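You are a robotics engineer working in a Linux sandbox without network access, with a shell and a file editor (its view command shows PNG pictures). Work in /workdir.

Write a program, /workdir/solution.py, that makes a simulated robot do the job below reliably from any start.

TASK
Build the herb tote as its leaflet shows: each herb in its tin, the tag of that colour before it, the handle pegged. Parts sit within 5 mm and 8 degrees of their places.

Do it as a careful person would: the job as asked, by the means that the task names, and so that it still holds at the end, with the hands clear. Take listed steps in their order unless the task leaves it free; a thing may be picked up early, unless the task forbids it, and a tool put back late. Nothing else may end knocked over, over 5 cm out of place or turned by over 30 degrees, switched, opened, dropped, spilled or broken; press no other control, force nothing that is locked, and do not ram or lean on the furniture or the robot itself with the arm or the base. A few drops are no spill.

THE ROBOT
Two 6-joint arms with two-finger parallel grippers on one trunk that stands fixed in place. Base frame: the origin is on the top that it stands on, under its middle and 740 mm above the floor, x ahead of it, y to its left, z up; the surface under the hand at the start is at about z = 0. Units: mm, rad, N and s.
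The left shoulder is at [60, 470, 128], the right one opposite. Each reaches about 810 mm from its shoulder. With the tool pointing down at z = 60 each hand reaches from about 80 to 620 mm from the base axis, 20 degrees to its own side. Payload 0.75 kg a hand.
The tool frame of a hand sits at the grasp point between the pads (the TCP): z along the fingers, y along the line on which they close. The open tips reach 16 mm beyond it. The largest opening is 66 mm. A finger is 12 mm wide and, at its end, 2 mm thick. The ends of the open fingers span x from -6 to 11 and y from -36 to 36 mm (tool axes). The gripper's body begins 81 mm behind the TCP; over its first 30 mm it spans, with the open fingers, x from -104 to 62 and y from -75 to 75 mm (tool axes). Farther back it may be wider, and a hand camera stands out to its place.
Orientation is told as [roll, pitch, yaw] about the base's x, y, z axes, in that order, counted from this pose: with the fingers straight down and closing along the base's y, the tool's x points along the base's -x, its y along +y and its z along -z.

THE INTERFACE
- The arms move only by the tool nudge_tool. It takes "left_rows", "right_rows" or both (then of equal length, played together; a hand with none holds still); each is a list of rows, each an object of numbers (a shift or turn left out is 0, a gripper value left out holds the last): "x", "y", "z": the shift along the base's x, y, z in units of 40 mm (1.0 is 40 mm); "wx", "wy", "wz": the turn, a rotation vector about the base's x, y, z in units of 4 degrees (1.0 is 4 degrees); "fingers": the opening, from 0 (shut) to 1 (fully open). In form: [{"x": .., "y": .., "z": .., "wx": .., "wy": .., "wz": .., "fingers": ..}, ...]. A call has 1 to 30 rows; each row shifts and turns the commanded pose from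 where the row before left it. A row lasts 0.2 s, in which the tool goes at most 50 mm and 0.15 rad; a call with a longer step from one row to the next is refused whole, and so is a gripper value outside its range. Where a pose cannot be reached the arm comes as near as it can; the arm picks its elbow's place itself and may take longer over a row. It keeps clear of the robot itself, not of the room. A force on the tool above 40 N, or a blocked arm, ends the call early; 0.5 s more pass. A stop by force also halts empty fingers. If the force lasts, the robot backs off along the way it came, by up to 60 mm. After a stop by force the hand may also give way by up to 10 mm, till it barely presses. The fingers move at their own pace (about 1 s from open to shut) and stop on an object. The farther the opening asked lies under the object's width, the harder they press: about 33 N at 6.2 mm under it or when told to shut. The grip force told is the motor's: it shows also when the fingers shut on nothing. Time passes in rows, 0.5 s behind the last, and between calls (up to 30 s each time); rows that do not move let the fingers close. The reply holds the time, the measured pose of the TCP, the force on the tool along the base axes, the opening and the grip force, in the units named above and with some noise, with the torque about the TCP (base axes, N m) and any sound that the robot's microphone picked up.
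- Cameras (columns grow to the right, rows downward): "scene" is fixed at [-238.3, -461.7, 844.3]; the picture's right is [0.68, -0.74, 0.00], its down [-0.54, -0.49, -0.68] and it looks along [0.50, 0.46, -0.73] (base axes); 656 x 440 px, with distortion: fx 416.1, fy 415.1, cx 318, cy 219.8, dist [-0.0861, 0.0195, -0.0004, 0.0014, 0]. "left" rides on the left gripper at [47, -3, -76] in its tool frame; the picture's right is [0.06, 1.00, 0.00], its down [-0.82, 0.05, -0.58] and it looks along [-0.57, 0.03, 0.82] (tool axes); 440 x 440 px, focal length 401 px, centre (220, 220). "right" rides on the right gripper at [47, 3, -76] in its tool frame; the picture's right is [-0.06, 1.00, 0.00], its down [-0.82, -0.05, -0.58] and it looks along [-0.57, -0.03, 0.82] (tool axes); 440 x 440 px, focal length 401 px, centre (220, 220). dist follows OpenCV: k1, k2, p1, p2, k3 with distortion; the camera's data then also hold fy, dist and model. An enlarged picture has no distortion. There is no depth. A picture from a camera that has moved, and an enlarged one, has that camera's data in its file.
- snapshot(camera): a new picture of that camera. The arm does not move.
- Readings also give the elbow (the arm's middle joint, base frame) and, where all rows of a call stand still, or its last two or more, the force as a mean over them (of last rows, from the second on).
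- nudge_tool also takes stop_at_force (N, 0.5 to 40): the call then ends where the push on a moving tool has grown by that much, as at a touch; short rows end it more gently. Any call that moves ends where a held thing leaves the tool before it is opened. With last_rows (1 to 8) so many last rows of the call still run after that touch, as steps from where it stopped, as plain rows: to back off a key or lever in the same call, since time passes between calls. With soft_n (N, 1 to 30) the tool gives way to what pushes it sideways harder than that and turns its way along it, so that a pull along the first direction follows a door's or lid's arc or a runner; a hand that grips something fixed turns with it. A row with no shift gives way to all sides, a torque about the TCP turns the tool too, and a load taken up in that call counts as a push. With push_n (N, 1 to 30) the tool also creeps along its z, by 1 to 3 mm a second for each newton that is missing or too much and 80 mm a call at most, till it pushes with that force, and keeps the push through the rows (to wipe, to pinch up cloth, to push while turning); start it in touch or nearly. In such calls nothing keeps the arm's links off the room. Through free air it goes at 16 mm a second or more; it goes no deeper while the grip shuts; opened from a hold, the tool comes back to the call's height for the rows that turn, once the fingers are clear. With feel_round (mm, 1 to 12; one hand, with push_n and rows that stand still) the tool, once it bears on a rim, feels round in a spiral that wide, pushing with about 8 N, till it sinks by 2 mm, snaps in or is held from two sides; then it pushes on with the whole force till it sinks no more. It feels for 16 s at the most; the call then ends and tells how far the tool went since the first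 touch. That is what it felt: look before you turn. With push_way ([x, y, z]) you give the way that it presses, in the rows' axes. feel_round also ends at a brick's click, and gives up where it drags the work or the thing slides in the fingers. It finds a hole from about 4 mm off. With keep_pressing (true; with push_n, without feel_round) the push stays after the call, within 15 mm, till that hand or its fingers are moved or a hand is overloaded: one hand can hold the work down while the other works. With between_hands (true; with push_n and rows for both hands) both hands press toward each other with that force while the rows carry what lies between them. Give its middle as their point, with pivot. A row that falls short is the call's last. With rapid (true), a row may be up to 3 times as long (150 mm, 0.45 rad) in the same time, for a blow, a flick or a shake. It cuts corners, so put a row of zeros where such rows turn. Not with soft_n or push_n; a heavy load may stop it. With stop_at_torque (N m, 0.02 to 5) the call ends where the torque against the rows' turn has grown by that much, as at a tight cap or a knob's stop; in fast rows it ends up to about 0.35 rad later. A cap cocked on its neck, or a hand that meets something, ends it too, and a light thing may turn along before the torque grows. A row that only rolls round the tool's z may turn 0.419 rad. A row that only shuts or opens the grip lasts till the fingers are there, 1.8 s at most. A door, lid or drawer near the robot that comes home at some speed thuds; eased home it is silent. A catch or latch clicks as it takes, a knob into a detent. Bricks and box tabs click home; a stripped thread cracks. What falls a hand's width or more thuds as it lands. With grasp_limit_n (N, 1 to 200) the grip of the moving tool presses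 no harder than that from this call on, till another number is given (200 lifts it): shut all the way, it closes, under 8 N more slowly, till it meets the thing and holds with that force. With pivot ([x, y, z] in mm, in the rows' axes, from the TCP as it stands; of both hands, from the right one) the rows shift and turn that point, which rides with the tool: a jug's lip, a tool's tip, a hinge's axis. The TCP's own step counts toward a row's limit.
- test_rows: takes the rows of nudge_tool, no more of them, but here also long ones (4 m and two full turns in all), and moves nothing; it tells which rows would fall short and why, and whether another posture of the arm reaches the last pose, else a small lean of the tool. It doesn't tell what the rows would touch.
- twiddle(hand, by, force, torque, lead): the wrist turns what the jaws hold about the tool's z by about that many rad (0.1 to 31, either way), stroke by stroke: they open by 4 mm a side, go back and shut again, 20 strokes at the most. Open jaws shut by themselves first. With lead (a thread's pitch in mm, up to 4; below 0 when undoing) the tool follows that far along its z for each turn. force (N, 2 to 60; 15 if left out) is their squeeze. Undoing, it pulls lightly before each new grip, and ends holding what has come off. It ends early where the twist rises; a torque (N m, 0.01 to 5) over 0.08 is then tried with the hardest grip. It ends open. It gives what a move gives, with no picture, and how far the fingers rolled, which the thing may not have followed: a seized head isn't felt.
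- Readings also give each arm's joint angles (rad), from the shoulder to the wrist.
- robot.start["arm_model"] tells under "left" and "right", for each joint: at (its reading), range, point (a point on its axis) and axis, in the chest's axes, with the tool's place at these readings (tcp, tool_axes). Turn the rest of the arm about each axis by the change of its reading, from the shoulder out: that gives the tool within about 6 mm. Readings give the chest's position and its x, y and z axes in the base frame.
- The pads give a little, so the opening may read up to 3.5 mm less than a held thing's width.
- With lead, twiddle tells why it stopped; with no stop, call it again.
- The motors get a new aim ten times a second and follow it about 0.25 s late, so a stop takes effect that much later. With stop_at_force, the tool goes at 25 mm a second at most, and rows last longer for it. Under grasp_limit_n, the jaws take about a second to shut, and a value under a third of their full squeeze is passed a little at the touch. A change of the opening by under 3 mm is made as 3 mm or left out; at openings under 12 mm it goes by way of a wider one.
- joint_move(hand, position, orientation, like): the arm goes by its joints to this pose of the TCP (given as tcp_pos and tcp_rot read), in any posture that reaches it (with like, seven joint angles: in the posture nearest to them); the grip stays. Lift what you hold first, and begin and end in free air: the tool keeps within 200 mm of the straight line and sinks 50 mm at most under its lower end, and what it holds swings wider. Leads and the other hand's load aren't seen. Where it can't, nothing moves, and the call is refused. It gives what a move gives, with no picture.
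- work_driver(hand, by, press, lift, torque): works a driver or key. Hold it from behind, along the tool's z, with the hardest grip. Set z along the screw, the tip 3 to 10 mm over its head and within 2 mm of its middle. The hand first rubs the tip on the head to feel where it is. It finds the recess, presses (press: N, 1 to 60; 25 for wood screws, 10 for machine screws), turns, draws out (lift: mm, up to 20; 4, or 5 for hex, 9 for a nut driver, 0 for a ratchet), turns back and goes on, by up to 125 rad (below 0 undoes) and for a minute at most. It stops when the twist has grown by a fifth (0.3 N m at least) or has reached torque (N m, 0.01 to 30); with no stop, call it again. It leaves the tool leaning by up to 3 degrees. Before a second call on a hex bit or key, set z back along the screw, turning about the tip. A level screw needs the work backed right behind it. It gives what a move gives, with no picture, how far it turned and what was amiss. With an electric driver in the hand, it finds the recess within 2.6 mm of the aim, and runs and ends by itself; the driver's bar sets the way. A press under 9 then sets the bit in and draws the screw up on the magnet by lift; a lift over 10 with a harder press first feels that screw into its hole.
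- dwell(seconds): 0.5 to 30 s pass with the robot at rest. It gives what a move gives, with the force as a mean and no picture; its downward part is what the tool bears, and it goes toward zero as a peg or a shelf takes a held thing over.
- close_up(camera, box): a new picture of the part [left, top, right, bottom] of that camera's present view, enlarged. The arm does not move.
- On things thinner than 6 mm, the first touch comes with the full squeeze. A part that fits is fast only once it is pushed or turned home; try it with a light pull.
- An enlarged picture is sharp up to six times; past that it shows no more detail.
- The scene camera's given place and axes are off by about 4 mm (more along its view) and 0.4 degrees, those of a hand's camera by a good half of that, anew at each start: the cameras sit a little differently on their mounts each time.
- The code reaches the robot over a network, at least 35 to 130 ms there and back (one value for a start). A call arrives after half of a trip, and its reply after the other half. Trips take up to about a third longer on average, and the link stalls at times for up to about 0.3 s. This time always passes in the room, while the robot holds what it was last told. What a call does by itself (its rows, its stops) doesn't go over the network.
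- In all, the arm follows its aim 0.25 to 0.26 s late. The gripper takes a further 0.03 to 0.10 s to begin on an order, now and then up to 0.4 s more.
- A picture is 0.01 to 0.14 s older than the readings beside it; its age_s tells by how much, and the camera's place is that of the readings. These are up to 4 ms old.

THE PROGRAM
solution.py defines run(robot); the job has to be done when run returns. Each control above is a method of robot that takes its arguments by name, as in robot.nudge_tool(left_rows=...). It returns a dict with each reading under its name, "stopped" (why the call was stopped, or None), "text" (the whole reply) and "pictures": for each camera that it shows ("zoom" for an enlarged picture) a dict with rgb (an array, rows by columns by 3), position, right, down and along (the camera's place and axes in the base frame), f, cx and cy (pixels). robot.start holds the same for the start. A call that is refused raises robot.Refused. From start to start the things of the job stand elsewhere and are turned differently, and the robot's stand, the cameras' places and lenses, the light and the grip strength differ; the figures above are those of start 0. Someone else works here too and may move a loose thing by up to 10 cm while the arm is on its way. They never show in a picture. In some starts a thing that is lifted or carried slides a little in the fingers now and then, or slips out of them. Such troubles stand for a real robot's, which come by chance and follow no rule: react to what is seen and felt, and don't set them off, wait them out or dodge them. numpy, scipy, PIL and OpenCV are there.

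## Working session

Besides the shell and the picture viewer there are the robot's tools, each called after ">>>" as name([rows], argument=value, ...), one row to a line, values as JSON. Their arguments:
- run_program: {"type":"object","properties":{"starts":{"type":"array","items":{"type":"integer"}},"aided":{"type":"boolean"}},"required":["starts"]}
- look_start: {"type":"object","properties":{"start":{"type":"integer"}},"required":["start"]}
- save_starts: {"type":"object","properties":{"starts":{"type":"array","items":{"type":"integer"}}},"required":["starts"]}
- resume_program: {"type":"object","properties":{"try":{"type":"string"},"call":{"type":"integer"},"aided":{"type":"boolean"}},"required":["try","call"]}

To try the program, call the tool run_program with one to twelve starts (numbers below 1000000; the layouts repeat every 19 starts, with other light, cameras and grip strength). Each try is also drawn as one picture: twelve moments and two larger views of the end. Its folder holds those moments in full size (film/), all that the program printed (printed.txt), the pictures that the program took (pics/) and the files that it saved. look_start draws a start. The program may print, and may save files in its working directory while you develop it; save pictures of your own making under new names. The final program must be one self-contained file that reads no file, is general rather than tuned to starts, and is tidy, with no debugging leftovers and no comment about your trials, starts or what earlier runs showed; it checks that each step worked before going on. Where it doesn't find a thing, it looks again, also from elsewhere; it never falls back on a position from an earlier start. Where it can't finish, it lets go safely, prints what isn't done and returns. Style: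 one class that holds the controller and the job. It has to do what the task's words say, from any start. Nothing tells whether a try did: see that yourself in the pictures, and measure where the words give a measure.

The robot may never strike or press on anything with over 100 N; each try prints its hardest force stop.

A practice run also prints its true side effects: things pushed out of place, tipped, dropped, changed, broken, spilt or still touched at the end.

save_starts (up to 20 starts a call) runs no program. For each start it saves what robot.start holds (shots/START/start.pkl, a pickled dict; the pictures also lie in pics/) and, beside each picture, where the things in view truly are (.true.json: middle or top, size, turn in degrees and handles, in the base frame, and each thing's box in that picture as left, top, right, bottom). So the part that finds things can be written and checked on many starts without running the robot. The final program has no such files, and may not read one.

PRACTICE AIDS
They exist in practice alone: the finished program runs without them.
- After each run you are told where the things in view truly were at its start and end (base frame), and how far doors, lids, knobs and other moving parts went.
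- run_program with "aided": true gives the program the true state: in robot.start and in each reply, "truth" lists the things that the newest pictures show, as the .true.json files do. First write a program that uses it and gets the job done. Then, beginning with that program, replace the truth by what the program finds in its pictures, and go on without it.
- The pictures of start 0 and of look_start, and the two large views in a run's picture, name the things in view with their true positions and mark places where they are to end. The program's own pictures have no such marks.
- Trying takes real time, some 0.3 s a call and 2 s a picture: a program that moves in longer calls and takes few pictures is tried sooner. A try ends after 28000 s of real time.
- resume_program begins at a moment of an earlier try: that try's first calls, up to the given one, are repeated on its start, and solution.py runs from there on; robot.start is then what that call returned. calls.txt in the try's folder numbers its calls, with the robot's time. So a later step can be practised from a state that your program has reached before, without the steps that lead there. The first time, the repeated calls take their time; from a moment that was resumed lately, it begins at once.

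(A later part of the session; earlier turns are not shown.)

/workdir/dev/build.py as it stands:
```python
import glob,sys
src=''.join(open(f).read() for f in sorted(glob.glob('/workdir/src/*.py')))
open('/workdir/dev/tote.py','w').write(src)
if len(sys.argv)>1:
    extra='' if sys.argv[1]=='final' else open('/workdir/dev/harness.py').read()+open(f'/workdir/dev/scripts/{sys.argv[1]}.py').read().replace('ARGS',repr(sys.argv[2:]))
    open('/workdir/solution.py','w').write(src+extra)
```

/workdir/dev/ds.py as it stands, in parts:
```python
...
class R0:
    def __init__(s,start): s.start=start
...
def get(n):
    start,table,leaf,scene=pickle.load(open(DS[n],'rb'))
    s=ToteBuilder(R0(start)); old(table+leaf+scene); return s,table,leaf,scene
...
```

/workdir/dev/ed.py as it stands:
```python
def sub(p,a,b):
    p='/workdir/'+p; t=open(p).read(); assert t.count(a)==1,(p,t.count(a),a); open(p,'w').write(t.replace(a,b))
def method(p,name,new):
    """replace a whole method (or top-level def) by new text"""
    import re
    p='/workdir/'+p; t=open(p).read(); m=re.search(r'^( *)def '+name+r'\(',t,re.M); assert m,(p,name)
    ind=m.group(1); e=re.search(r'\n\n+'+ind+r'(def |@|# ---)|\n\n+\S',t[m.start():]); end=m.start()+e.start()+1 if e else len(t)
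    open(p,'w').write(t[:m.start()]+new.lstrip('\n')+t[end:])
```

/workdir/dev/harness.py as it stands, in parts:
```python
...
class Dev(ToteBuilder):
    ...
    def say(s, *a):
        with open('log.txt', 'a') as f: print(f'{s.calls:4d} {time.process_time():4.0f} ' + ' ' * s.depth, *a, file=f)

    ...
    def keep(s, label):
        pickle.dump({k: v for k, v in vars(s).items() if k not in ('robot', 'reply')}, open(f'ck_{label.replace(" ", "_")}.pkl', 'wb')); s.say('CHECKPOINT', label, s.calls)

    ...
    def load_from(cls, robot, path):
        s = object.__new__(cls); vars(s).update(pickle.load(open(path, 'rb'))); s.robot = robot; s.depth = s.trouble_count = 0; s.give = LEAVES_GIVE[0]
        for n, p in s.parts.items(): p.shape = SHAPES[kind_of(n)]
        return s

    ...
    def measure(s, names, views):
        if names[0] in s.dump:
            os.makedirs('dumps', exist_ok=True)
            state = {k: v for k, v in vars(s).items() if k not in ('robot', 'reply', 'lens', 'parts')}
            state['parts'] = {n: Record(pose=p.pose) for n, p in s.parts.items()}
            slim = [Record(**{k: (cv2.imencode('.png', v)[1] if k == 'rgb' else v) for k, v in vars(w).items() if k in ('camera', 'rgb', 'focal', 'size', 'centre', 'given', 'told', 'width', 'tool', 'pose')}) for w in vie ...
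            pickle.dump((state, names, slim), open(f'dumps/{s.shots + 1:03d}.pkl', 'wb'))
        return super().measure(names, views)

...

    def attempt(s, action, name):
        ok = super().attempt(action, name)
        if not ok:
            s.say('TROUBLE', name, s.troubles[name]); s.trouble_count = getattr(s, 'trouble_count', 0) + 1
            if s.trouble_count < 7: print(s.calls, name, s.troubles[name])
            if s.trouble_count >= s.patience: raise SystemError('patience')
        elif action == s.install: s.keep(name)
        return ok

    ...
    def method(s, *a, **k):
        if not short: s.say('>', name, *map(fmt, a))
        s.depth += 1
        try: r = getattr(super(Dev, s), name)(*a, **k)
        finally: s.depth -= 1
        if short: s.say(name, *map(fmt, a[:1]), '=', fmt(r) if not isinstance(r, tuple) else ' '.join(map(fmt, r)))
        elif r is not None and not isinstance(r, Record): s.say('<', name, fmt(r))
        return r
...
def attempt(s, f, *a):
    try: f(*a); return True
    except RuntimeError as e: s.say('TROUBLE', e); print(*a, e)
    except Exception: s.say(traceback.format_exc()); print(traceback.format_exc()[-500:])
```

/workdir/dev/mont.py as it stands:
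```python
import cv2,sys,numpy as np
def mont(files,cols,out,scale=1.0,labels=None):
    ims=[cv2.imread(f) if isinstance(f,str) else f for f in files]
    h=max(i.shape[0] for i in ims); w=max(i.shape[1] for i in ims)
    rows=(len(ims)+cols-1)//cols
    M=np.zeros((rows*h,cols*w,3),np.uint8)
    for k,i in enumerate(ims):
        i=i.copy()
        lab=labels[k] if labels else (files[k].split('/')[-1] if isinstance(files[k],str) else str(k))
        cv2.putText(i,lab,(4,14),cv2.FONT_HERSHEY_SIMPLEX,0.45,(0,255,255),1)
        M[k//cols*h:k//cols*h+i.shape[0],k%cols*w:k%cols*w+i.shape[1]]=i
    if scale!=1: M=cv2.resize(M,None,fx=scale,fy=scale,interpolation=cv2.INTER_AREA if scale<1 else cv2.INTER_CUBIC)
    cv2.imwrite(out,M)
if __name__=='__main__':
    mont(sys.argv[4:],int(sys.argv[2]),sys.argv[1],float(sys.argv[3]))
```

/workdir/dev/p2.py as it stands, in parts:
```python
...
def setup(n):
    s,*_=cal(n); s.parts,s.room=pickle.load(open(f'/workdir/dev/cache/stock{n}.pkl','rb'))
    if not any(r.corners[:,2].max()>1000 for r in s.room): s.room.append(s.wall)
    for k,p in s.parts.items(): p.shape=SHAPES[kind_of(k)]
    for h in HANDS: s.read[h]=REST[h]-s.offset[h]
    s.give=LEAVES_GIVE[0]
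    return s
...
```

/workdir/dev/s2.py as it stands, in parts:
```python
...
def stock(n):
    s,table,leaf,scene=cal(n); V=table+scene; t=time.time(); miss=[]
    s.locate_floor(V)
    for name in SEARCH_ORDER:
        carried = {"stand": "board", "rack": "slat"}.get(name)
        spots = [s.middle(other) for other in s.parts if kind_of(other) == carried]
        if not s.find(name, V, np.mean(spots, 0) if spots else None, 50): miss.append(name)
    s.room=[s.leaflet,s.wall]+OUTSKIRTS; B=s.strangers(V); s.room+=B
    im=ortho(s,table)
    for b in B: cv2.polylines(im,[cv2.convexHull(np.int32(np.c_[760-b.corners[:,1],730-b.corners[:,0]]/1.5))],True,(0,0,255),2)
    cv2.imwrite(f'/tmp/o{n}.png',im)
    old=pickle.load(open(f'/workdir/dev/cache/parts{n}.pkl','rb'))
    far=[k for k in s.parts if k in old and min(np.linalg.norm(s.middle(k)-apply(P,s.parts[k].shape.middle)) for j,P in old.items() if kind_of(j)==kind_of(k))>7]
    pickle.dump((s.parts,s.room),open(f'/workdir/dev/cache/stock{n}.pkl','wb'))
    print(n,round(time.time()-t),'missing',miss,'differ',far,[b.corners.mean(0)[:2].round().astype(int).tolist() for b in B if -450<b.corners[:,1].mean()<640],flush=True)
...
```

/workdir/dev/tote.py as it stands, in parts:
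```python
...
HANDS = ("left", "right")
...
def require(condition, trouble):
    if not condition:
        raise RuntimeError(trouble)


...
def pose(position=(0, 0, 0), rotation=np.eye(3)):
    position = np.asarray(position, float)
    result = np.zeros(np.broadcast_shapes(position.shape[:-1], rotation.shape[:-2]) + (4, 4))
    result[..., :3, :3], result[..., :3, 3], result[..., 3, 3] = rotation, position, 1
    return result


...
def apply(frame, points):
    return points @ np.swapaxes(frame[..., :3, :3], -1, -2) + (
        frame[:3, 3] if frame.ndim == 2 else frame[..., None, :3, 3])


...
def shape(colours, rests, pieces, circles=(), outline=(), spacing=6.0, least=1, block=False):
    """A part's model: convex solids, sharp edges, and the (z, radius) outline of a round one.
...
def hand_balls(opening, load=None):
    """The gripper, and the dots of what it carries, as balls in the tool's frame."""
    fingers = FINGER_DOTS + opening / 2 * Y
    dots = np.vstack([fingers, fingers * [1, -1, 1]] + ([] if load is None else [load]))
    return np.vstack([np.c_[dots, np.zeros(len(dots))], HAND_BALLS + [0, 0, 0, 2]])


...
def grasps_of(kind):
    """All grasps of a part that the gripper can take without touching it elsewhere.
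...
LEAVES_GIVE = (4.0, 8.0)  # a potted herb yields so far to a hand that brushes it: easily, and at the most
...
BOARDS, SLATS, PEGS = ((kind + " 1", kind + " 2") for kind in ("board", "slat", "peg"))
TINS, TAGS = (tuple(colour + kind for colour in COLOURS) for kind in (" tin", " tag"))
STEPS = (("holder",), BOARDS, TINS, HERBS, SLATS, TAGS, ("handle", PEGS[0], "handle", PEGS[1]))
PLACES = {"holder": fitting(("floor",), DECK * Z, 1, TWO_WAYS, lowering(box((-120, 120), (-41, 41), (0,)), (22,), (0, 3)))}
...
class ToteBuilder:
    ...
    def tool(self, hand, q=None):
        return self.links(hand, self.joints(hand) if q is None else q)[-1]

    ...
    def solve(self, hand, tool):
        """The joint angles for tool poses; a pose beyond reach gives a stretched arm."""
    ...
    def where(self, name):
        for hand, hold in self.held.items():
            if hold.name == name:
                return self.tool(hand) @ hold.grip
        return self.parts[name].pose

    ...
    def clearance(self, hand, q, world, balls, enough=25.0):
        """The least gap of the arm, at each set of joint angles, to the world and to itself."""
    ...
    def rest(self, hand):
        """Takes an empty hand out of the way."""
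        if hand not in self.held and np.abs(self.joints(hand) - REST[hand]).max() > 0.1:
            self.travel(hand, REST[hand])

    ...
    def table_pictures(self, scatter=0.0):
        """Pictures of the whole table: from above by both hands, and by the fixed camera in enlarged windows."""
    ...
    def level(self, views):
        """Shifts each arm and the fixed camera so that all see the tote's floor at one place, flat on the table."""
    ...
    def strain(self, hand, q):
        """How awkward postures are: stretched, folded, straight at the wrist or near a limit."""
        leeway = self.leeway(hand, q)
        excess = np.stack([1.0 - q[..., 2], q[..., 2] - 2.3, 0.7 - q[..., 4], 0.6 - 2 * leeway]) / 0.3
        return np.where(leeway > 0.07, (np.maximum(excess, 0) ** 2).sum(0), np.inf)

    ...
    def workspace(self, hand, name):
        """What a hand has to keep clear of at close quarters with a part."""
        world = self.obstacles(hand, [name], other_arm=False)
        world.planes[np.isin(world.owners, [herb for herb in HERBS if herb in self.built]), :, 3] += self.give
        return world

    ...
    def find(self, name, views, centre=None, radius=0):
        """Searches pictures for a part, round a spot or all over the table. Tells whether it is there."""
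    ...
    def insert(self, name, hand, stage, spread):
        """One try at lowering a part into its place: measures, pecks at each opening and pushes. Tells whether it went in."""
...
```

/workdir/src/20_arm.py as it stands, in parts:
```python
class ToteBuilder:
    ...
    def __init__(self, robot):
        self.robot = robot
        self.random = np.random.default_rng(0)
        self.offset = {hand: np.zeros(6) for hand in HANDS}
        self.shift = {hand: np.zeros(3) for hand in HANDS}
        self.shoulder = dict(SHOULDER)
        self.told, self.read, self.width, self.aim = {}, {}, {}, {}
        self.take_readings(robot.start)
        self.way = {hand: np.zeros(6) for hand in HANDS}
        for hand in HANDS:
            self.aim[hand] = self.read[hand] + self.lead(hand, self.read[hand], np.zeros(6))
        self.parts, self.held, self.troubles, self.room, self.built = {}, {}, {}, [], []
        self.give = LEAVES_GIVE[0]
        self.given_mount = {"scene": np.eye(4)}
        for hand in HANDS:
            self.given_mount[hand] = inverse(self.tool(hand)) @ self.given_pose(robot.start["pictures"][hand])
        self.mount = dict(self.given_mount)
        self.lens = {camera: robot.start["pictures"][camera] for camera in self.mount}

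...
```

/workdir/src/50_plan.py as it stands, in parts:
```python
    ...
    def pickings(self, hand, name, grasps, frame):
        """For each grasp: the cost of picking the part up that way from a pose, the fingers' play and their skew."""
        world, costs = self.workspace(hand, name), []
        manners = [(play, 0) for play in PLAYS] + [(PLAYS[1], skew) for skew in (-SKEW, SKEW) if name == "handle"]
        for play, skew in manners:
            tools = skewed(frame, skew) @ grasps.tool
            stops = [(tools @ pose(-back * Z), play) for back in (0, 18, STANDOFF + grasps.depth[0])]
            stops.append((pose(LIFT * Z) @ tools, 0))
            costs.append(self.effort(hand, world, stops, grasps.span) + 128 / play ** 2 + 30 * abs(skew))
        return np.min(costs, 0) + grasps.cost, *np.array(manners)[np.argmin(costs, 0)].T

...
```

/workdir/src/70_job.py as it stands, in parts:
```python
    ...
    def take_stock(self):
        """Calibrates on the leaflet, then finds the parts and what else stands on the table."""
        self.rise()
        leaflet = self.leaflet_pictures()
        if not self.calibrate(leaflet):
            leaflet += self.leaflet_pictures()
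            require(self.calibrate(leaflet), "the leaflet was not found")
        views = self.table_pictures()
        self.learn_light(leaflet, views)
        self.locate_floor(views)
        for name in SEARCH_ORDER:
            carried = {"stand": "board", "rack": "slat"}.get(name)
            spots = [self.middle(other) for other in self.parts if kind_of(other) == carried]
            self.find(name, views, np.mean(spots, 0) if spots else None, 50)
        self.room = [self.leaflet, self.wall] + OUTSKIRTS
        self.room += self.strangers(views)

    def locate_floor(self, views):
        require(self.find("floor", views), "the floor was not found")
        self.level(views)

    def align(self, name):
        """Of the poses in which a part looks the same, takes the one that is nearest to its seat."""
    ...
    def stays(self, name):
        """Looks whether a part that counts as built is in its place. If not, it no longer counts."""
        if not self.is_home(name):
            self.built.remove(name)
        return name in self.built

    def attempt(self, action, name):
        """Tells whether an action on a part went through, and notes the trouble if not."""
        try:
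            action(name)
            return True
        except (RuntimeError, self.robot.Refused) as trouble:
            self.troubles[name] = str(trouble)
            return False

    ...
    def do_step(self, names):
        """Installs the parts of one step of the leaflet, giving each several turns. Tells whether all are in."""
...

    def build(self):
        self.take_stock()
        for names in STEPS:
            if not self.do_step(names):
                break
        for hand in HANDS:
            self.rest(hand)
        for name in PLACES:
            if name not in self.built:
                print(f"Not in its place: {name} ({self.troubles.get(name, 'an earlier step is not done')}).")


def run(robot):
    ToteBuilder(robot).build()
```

```bash
cd /workdir/dev; export OMP_NUM_THREADS=1; python3 - <<'EOF'
from p2 import *
s=setup(37); H=s.where('holder'); print(H)
for k in ('yellow tag','white tag'): del s.parts[k]
G=grasps_of('holder'); print(len(G.tool))
T=H@G.tool; q=s.solve('left',T); st=s.strain('left',q)
w=s.workspace('left','holder')
for k in np.argsort(st)[:12]:
    b=hand_balls(8.8+8)
    print(apply(G.tool[k],np.array([2.5,0,11])).round(),T[k][:3,2].round(2),round(st[k],1),[round(float(s.strain('left',s.solve('left',T[k]@pose(-bk*Z)))),1) for bk in (18,55)],s.clearance('left',q[k],w,b), q[k].round(2).tolist())
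print([ (r.corners.mean(0).round().tolist(), np.ptp(r.corners,axis=0).round().tolist()) for r in s.room if np.linalg.norm(r.corners.mean(0)[:2]-H[:2,3])<250])
EOF
```

```text
[[ -0.16  -0.99   0.   238.54]
 [  0.99  -0.16   0.   370.48]
 [ -0.     0.     1.    -2.22]
 [  0.     0.     0.     1.  ]]
48
[-64.  -0.   9.] [-0.34 -0.06 -0.94] 0.0 [0.0, 0.0] [-0.66] [-0.53, 0.1, 2.27, -0.26, 1.06, 2.61]
[-64.  -0.   9.] [-0.17 -0.03 -0.98] 0.0 [0.0, 0.0] [0.39] [-0.6, 0.02, 2.34, -0.16, 0.91, -0.66]
[-64.  -0.   9.] [-0.17 -0.03 -0.98] 0.0 [0.0, 0.0] [0.03] [-0.61, 0.01, 2.35, -0.16, 0.91, 2.47]
[-64.   0.   9.] [-0. -0. -1.] 0.2 [0.1, 0.0] [0.92] [-0.7, -0.06, 2.43, -0.01, 0.78, -0.86]
[-64.   0.   9.] [-0. -0. -1.] 0.2 [0.1, 0.0] [0.91] [-0.71, -0.07, 2.44, -0.01, 0.78, 2.27]
[ 0. -0.  9.] [-0.17 -0.03 -0.98] 0.4 [0.2, 0.1] [0.21] [-0.4, -0.09, 2.48, -0.12, 0.91, -0.48]
[ 0. -0.  9.] [-0.17 -0.03 -0.98] 0.4 [0.3, 0.1] [-0.15] [-0.41, -0.11, 2.49, -0.13, 0.91, 2.65]
[-64.   0.   9.] [ 0.17  0.03 -0.99] 0.5 [0.4, 0.2] [0.06] [-0.82, -0.12, 2.51, 0.23, 0.67, -1.16]
[-64.   0.   9.] [ 0.17  0.03 -0.99] 0.5 [0.4, 0.2] [0.4] [-0.84, -0.13, 2.52, 0.23, 0.67, 1.96]
[ 0. -0.  9.] [-0.34 -0.06 -0.94] 0.5 [0.4, 0.3] [-0.84] [-0.34, 0.01, 2.4, -0.2, 1.06, 2.76]
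[64. -0.  9.] [-0.17 -0.03 -0.98] 0.8 [0.6, 0.3] [0.03] [-0.14, -0.18, 2.57, -0.07, 0.92, -0.26]
[0. 0. 9.] [-0. -0. -1.] 0.9 [0.7, 0.4] [0.74] [-0.5, -0.2, 2.58, -0.01, 0.77, -0.66]
[]
```

```bash
cd /workdir; cat src/45_find.py
```

```text
    # ---------------------------------------------------------------- finding parts by their colour

    @staticmethod
    def pixel_grid(view, step):
        rows, columns = (np.arange(0, size, step) for size in view.rgb.shape[:2])
        return np.stack(np.meshgrid(columns, rows), -1)

    def spots_seen(self, view, step, z):
        """Where the rays of every step-th pixel meet a level plane."""
        grid = self.pixel_grid(view, step)
        rays = self.rays(view, grid.reshape(-1, 2))
        reach = (view.pose[2, 3] - z) / np.maximum(-rays[:, 2:], 0.05)
        return (view.pose[:3, 3] + rays * np.maximum(reach, 1)).reshape(grid.shape[:2] + (3,))

    def learn_light(self, leaflet, table):
        """Takes each camera's white from the leaflet's paper, and the light's fall-off from the table."""
        corner, up, across = self.leaflet.corners[:3]
        shares = box(np.linspace(0.1, 0.9, 25), np.linspace(0.1, 0.9, 20), (0,))
        sheet, papers = corner + shares[:, :2] @ np.array([across - corner, up - corner]), {}
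        for view in leaflet:
            pixels = self.project(view, sheet).astype(int)
            pixels = pixels[((pixels > 0) & (pixels < view.size)).all(1)]
            seen = view.rgb[pixels[:, 1], pixels[:, 0]].astype(float)
            papers.setdefault(view.camera, []).extend(seen[seen.sum(1) >= np.median(seen.sum(1))])
        self.gain = {camera: np.float32(PAPER / np.median(seen, 0)) for camera, seen in papers.items()}
        spots = np.vstack([self.spots_seen(view, 12, 0).reshape(-1, 3) for view in table])
        tones = np.vstack([self.tones(view)[::12, ::12].reshape(-1, 3) for view in table])
        bare = ((np.abs(tones[:, 1:] - PALETTE["table"][1:3]) < 0.04).all(1)
                & ((spots[:, :2] > TABLE_LOW) & (spots[:, :2] < TABLE_HIGH)).all(1))
        cells, shade = ((spots[bare, :2] - TABLE_LOW) // LIGHT_CELL).astype(int).T, tones[bare, 0]
        self.light = np.full(cells.max(1) + 1, np.median(shade))
        for blur, leeway in ((12, 0.6), (7, 0.3), (3.5, 0.2), (2.5, 0.2)):
            miss, sums = shade - self.light[tuple(cells)], np.zeros(self.light.shape + (2,))
            np.add.at(sums, tuple(cells), np.c_[miss, np.ones(len(miss))] * np.exp(-0.5 * (miss[:, None] / leeway) ** 2))
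            sums = cv2.GaussianBlur(sums, (0, 0), blur)
            self.light += sums[..., 0] / (sums[..., 1] + 0.5)

    def labels(self, view):
        """For each pixel, the number of the palette's colour that it shows most likely."""
        if not hasattr(view, "labels"):
            tones = cv2.GaussianBlur(self.tones(view), (0, 0), 0.9)
            cells = np.float32((self.spots_seen(view, 8, 10)[..., :2] - TABLE_LOW) / LIGHT_CELL - 0.5)
            light = cv2.remap(self.light.T, cells, None, cv2.INTER_LINEAR, borderMode=cv2.BORDER_REPLICATE)
            tones[..., 0] -= cv2.resize(light, tones.shape[1::-1])
            view.labels, least = np.full(tones.shape[:2], len(PALETTE), np.uint8), np.full(tones.shape[:2], 15, np.float32)
            for number, entry in enumerate(PALETTE.values()):
                a, b = unit(np.array(entry[1:3]))
                axes = np.array([[1, 0, 0], [0, a, b], [0, -b, a]]) / np.array(entry[3:])[:, None]
                away = cv2.transform(tones, np.c_[axes, -axes @ entry[:3]])
                cost = cv2.transform(away * away, np.array([[1, 1, 1, 2 * np.log(np.prod(entry[3:]) / 2e-4)]]))
                view.labels[cost < least], least = number, np.minimum(cost, least)
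        return view.labels

    def shows(self, view, colours):
        return np.isin(np.arange(256), [[*PALETTE, None].index(colour) for colour in colours]).astype(np.uint8)[self.labels(view)]

    def votes(self, views, worlds, colours, z, low, high):
        """For a grid on a level plane: the share of the pictures in which each spot shows one of these colours."""
        size = tuple(((high - low) / CELL).astype(int) + 1)
        shown, seen = np.zeros((2,) + size[::-1], np.float32)
        backdrop = gather([("room", np.eye(4), solid) for solid in (self.leaflet, self.wall)])
        for view, world in zip(views, worlds):
            spots = self.spots_seen(view, 8, z)
            clear = ((spots[..., :2] > low - 20) & (spots[..., :2] < high + 20)).all(-1) & (spots[..., 2] < z + 1)
            if clear.any():
                clear[clear] = ~(hidden(world, view.pose[:3, 3], spots[clear], -1.5)
                                 | hidden(backdrop, view.pose[:3, 3], self.spots_seen(view, 8, 0)[clear], -4))
                weight = cv2.resize(clear.astype(np.float32), view.rgb.shape[1::-1])
                plane = np.c_[CELL * X, CELL * Y, np.r_[low, z] - view.pose[:3, 3]]
                lens = np.c_[view.focal * X, view.focal * Y, np.r_[view.centre, 1]] @ view.pose[:3, :3].T @ plane
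                for total, picture in ((shown, weight * self.shows(view, colours)), (seen, weight)):
                    total += cv2.warpPerspective(picture, lens, size, flags=cv2.INTER_LINEAR | cv2.WARP_INVERSE_MAP)
        return shown / (seen + 0.5)

    def sightings(self, model, rest, views, worlds, area):
        """The poses, in one rest and with the middle in an area, at which a part's outline best covers its colour."""
        turn, lift, level = spin(rest[0]), rest[1], rest[2]
        corners = (model.corners - model.middle) @ turn.T
        radius = np.linalg.norm(corners[:, :2], axis=1).max()
        low, high = np.maximum(area[0] - radius - 16, TABLE_LOW - 40), np.minimum(area[1] + radius + 16, TABLE_HIGH + 40)
        votes = self.votes(views, worlds, model.colours, level, low, high)
        votes = cv2.morphologyEx(votes, cv2.MORPH_CLOSE, np.ones((int(np.ptp(corners, axis=0)[:2].min() / 24) * 2 + 1,) * 2))
        half, round_one = int((radius + 16) / CELL), len(model.outline) and abs(turn[2, 2]) > 0.9
        best, yaws = np.full(votes.shape, -1.0), np.zeros(votes.shape)
        for yaw in np.linspace(0, np.pi, 1 if round_one else int(radius / 2.5), endpoint=False):
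            outline = cv2.convexHull(np.int32(16 * ((corners @ about(Z, yaw).T)[:, :2] / CELL + half)))
            inside = cv2.fillConvexPoly(np.zeros((2 * half + 1,) * 2, np.uint8), outline, 1, shift=4)
            away = CELL * cv2.distanceTransform(1 - inside, cv2.DIST_L2, 3)
            around = (away > 4) & (away < 14)
            score = cv2.filter2D(votes, -1, inside / inside.sum() - 0.8 * around / around.sum(), borderType=0)
            yaws[score > best], best = yaw, np.maximum(score, best)
        spots, found = low + CELL * np.stack(np.indices(votes.shape)[::-1], -1), []
        best[((spots < area[0]) | (spots > area[1])).any(-1)] = -1
        while len(found) < (4 if radius > 80 else 12) and best.max() > max(0.08, 0.25 * found[0][0] if found else 0):
            cell = np.array(np.unravel_index(best.argmax(), best.shape)[::-1])
            facing = about(Z, yaws[cell[1], cell[0]]) @ turn
            frame = pose(np.r_[low + CELL * cell, lift - corners[:, 2].min()], facing) @ pose(-model.middle)
            cover, claimed = best.max(), cv2.convexHull(np.int32((apply(frame, model.corners)[:, :2] - low) / CELL))
            if self.overlap(model, frame, worlds[0]) < 0.45:
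                found.append((cover, frame))
                cv2.polylines(cv2.fillConvexPoly(best, claimed, -1.0), [claimed], True, -1.0, 5)
            cv2.circle(best, cell.tolist(), 3, -1.0, -1)
        return found

    @staticmethod
    def overlap(model, frame, world):
        """The share of a part that would lie inside other things."""
        return (gaps(world, apply(frame, model.core)[:, None], 0) < -0.5).mean()

    def body(self, name, frame, shift, turn):
        """A part to be fitted, with the likely errors of its pose along and about the base's axes."""
        model = SHAPES[kind_of(name)]
        return Record(name=name, model=model, pose=frame, pivot=apply(frame, model.middle),
                      doubt=np.diag(np.r_[np.broadcast_to(shift, 3), np.broadcast_to(turn, 3)]))

    def outline_reach(self, model, middle, views, worlds):
        """How far a small part's colour reaches from its middle in each picture, in sixteen directions."""
        ways, rows = ring(1, 0, 16)[:, :2], []
        for view, world in zip(views, worlds):
            scale, centre = view.focal / max(apply(inverse(view.pose), middle)[2], 1), self.project(view, middle)
            if not ((centre > 0) & (centre < view.size)).all() or hidden(world, view.pose[:3, 3], middle[None]):
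                continue
            blobs = cv2.connectedComponents(cv2.morphologyEx(self.shows(view, model.colours), cv2.MORPH_OPEN,
                                                             np.ones((3, 3))))[1]
            spots = np.argwhere(blobs)[:, ::-1]
            away, blobs = np.linalg.norm(spots - centre, axis=1) / scale, blobs[spots[:, 1], spots[:, 0]]
            spots = spots[np.isin(blobs, blobs[away < 15]) & (away < 42)]
            if len(spots) > 150 * scale ** 2:
                rows.append((view, centre, scale, ((spots - centre) @ ways.T).max(0) / scale))
        return ways, rows

    def tumbled(self, model, middle, views, worlds):
        """The poses that best give a small part, which may lie any way, the outlines seen."""
        ways, rows = self.outline_reach(model, middle, views, worlds)
        if len(rows) < 2:
            return []
        corners = model.corners[ConvexHull(model.corners).vertices] - model.middle
        slopes = np.vstack([ways @ view.pose[:3, :2].T for view, *_ in rows])
        turns, shift = Rotation.random(2500, random_state=1).as_matrix(), np.zeros((2500, 3))
        for shake in (0.1, 0.05, 0):
            points = (middle + shift)[:, None] + corners @ turns.transpose(0, 2, 1)
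            miss = np.hstack([reach - ((self.project(view, points) - centre) @ ways.T).max(1) / scale
                              for view, centre, scale, reach in rows])
            for _ in range(3):
                weight = 1 / (1 + (np.minimum(miss, 0) / 3) ** 2)
                step = np.linalg.solve(np.einsum("nk,ka,kb->nab", weight, slopes, slopes, optimize=True) + 0.1 * np.eye(3),
                                       ((weight * miss) @ slopes)[..., None])[..., 0]
                shift, miss = shift + step, miss - step @ slopes.T
            order = np.argsort((np.log1p(miss ** 2) * np.where(miss > 0, 2, 1)).mean(1))[:300]
            alike = np.einsum("aij,bij->ab", turns[order], turns[order]) > 2.8
            order = order[~np.tril(alike, -1).any(1)][:12]
            leaders = pose(middle + shift[order], turns[order]) @ pose(-model.middle)
            turns = spin(shake * self.random.normal(size=(40 * len(order), 3))) @ np.repeat(turns[order], 40, 0)
            shift = np.repeat(shift[order], 40, 0)
        return leaders[:6]

    def lettering(self, frame, views, worlds):
        """How much darker a tag's face is where its name should be than just below that."""
        band, shades = box(np.linspace(-11, 11, 23), (-TAG_THICKNESS,), (2, 3, 4, 5)), [0]
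        for view, world in zip(views, worlds):
            eye, spots = view.pose[:3, 3], apply(frame, np.vstack([band, band * [1, 1, -1]]))
            pixels = self.project(view, spots).round().astype(int)
            if (unit(spots[0] - eye) @ frame[:3, 1] > 0.3 and ((pixels > 0) & (pixels < view.size)).all()
                    and not hidden(world, eye, spots).any()):
                upper, lower = self.tones(view)[pixels[:, 1], pixels[:, 0], 0].reshape(2, -1).mean(1)
                shades.append(lower - upper)
        return np.mean(shades)

    def search(self, name, views, area=(TABLE_LOW, TABLE_HIGH)):
        """The best fit of a part that rests somewhere in an area, or None."""
        model, best, tag = SHAPES[kind_of(name)], None, name.endswith("tag")
        worlds = [self.blockers(view, [name] + self.built * (name == "floor")) for view in views]
        for rest in model.rests:
            for cover, seen_at in self.sightings(model, rest, views, worlds, area):
                for frame in self.tumbled(model, apply(seen_at, model.middle), views, worlds) if tag else [seen_at]:
                    doubt = (1.5, 0.08) if tag else ((4, 4, 2.5), (0.006, 0.006, 8 / model.size.max()))
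                    body = self.body(name, frame, *doubt)
                    if model.size[0] > 150:
                        body.doubt[:3, :3] += 9 * np.outer(frame[:3, 0], frame[:3, 0])
                    self.fit([body], views, [worlds])
                    lettering = self.lettering(body.pose, views, worlds) if tag else 0
                    body.merit = cover * (body.support - 0.3 + 0.5 * lettering) * body.seen / (body.seen + 30)
                    body.merit -= (max(0, self.overlap(model, body.pose, worlds[0]) - 0.12)
                                   + 0.02 * max(0, -5 - apply(body.pose, model.corners)[:, 2].min()))
                    if best is None or body.merit > best.merit:
                        best = body
                if best and best.merit > 0.15 and best.support > 0.6:
                    return best
            if best and best.merit > 0.11:
                break
        return best if best and best.merit > 0.02 else None

    def strangers(self, views):
        """Boxes round the things that are no part of the kit. What has little table round it lies beyond the edge."""
        worlds, known = [self.blockers(view) for view in views], self.obstacles("left", other_arm=False)
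        known.planes[known.high[:, 2] <= 0, :, 3] = 1e6
        votes = self.votes(views, worlds, [*PALETTE, None][2:], 12, TABLE_LOW, TABLE_HIGH)
        bare, solid = self.votes(views, worlds, ["table"], 12, TABLE_LOW, TABLE_HIGH), votes > 0.6
        spots = TABLE_LOW + CELL * np.argwhere(solid)[:, ::-1]
        solid[solid] = gaps(known, np.c_[spots, np.full(len(spots), 12)][:, None], 0, 30) > 25
        count, blobs = cv2.connectedComponents(cv2.morphologyEx(np.uint8(solid), cv2.MORPH_OPEN, np.ones((8, 8))))
        boxes = []
        for number in range(1, count):
            away = CELL * cv2.distanceTransform(np.uint8(blobs != number), cv2.DIST_L2, 3)
            if number not in blobs[-1] and bare[(away > 20) & (away < 60)].mean() > 0.35:
                middle, size, angle = cv2.minAreaRect(np.float32(np.argwhere(blobs == number)[:, ::-1]))
                corners = TABLE_LOW + CELL * cv2.boxPoints((middle, np.add(size, 4), angle))
                boxes.append(convex(np.vstack([np.c_[corners, np.full(4, z)] for z in (0, CLUTTER_HEIGHT)])))
        return boxes
```

```bash
cd /workdir; python3 - <<'EOF'
import sys; sys.path.insert(0,'dev')
from ed import *
sub('src/50_plan.py', '''        world, costs = self.workspace(hand, name), []
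''', '''        world, costs = self.workspace(hand, name), []
        sunk = np.clip(-apply(frame, self.parts[name].shape.corners)[:, 2].min(), 0, 4)
        world.planes[world.high[:, 2] <= 0, :, 3] += sunk
''')
sub('src/70_job.py', '''        self.locate_floor(views)
''', '''        if not self.find("floor", views):
            views += self.table_pictures(40)
            require(self.find("floor", views), "the tote's floor was not found")
        self.level(views)
''')
sub('src/70_job.py', '''    def locate_floor(self, views):
        require(self.find("floor", views), "the floor was not found")
        self.level(views)

''', '')
sub('src/70_job.py', '''        except (RuntimeError, self.robot.Refused) as trouble:''', '''        except self.mishaps as trouble:''')
sub('src/20_arm.py', '''        self.robot = robot
''', '''        self.robot, self.mishaps = robot, (RuntimeError, ValueError, IndexError, robot.Refused)
''')
method('src/70_job.py', 'build', '''    def build(self):
        """Follows the leaflet, checks the parts that a later step may have knocked off, and tells what is not done."""
        try:
            self.take_stock()
            if all(self.do_step(names) for names in STEPS):
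                self.do_step([name for name in TAGS + PEGS if not self.stays(name)])
            for hand in HANDS:
                self.rest(hand)
        except self.mishaps as trouble:
            print(f"The work was stopped: {trouble}.")
        for name in PLACES:
            if name not in self.built:
                print(f"Not in its place: {name} ({self.troubles.get(name, 'an earlier step is not done')}).")
''')
sub('dev/harness.py', '''    def attempt(s, action, name):
        ok = super().attempt(action, name)
''', '''    def attempt(s, action, name):
        def watched(name):
            try: action(name)
            except (ValueError, IndexError, s.robot.Refused): s.say('BUG', traceback.format_exc()); print('BUG'); raise
        ok = super().attempt(watched, name)
''')
sub('dev/harness.py', '''s.give = LEAVES_GIVE[0]''', '''s.give = LEAVES_GIVE[0]; s.mishaps = (RuntimeError, ValueError, IndexError, robot.Refused)''')
sub('dev/harness.py', '''if k not in ('robot', 'reply')}, open(''', '''if k not in ('robot', 'reply', 'mishaps')}, open(''')
sub('dev/harness.py', '''if k not in ('robot', 'reply', 'lens', 'parts')}''', '''if k not in ('robot', 'reply', 'lens', 'parts', 'mishaps')}''')
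sub('dev/s2.py', 's.locate_floor(V)', "s.find('floor', V); s.level(V)")
EOF
cat dev/scripts/b.py; cat dev/ds.py | head -40
```

```text
def run(robot):
    args = ARGS
    try:
        s = begin(robot, args)
        for names in STEPS:
            if not s.do_step(names) or names[0] in args: break
        for hand in HANDS: s.rest(hand)
        print('left:', [n for n in PLACES if n not in s.built][:3], s.calls)
    except SystemError: print('gave up', s.calls)
    except Exception: print(traceback.format_exc()[-500:])
import sys,glob,pickle,json,time; sys.path.insert(0,'/workdir/dev')
from tote import *
from mont import mont
DS={int(d.split('start')[1].split('/')[0]):d for d in sorted(glob.glob('/workdir/runs/01[1-3]_start*/survey.pkl'))}
FULL=[5,21,22,23,27,28]+list(range(29,40))+[44]
class R0:
    def __init__(s,start): s.start=start
def old(V):
    for v in V:
        if v is not None and not hasattr(v,'told'): v.told={h:ToteBuilder.links(Record(shoulder=SHOULDER),h,v.read[h])[-1] for h in HANDS}
        if v is not None: v.size=np.array(v.rgb.shape[1::-1])
def get(n):
    start,table,leaf,scene=pickle.load(open(DS[n],'rb'))
    s=ToteBuilder(R0(start)); old(table+leaf+scene); return s,table,leaf,scene
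def truth(n):
    T={}
    for f in glob.glob(f'/workdir/shots/{n%19}/pics/*.true.json'):
        for t in json.load(open(f))['things']: T[t['name']]=t
    return T
def bgr(v): return np.ascontiguousarray(v.rgb[...,::-1])
def cal(n):
    s,table,leaf,scene=get(n); s.offset,s.shift,s.mount,s.leaflet=pickle.load(open(f'/workdir/dev/cache/cal{n}.pkl','rb'))
    c=s.leaflet.corners; s.wall=convex(box((c[c[:,2]>200,0].mean()+50,1000),(-1200,1200),(0,1200)))
    for v in table+leaf+scene: s.place_view(v)
    s.learn_light(leaf,table)
    return s,table,leaf,scene
np.set_printoptions(precision=2,suppress=True,linewidth=220)
NAMES={'pine tote floor':'floor','four-hole tin holder':'holder','green end board':'board','pine slat':'slat','tote handle':'handle','red wooden peg':'peg','basil plug':'basil','purple sage plug':'sage','chive plug':'chives'}
def things(n):
    out=[]
    for f in sorted(glob.glob(f'/workdir/shots/{n%19}/pics/*.true.json')):
        for t in json.load(open(f))['things']:
            if not any(o['name']==t['name'] and o['centre']==t['centre'] for o in out): out.append(t)
    for t in out:
        t['kind']=NAMES.get(t['name'],t['name'].replace(' herb','').replace(' plug',''))
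        if t['kind'] in SHAPES: R=about(Z,np.radians(t['yaw'])); t['pose']=pose(np.array(t['centre'])-R@SHAPES[t['kind']].middle,R)
    return out
def body(name,model,P,sig):
    return Record(name=name,model=model,pose=P,pivot=apply(P,model.middle[None])[0],doubt=np.diag(np.array(sig,float)))
def draw(res,k,scale=1,crop=True):
```

```bash
cd /workdir; python3 - <<'EOF'
import sys; sys.path.insert(0,'dev')
from ed import *
sub('dev/ds.py', "    def __init__(s,start): s.start=start", "    Refused=KeyError\n    def __init__(s,start): s.start=start")
sub('dev/scripts/b.py', "        for hand in HANDS: s.rest(hand)", "        else: s.say('FINAL'); s.do_step([name for name in TAGS + PEGS if not s.stays(name)])\n        for hand in HANDS: s.rest(hand)")
EOF
python3 dev/build.py; cd dev; OMP_NUM_THREADS=1 ONLY=holder python3 p2.py 37 | cut -c1-200; cd ..; python3 dev/build.py b
```

```text
37 yellow tag give 4.0 (5.4, '', 0, ['l w38 at[13,-2,0] t33 k0.0'])
37 white tag  give 4.0 (1.3, '', 0, ['l w44 at[0,-2,12] t31 k0.0'])
37 holder     give 4.0 (5.4, '', 1, ['l w9 at[0,0,9] t0 k0.0'])
37 [5a][1a]5a route max 0.1
```

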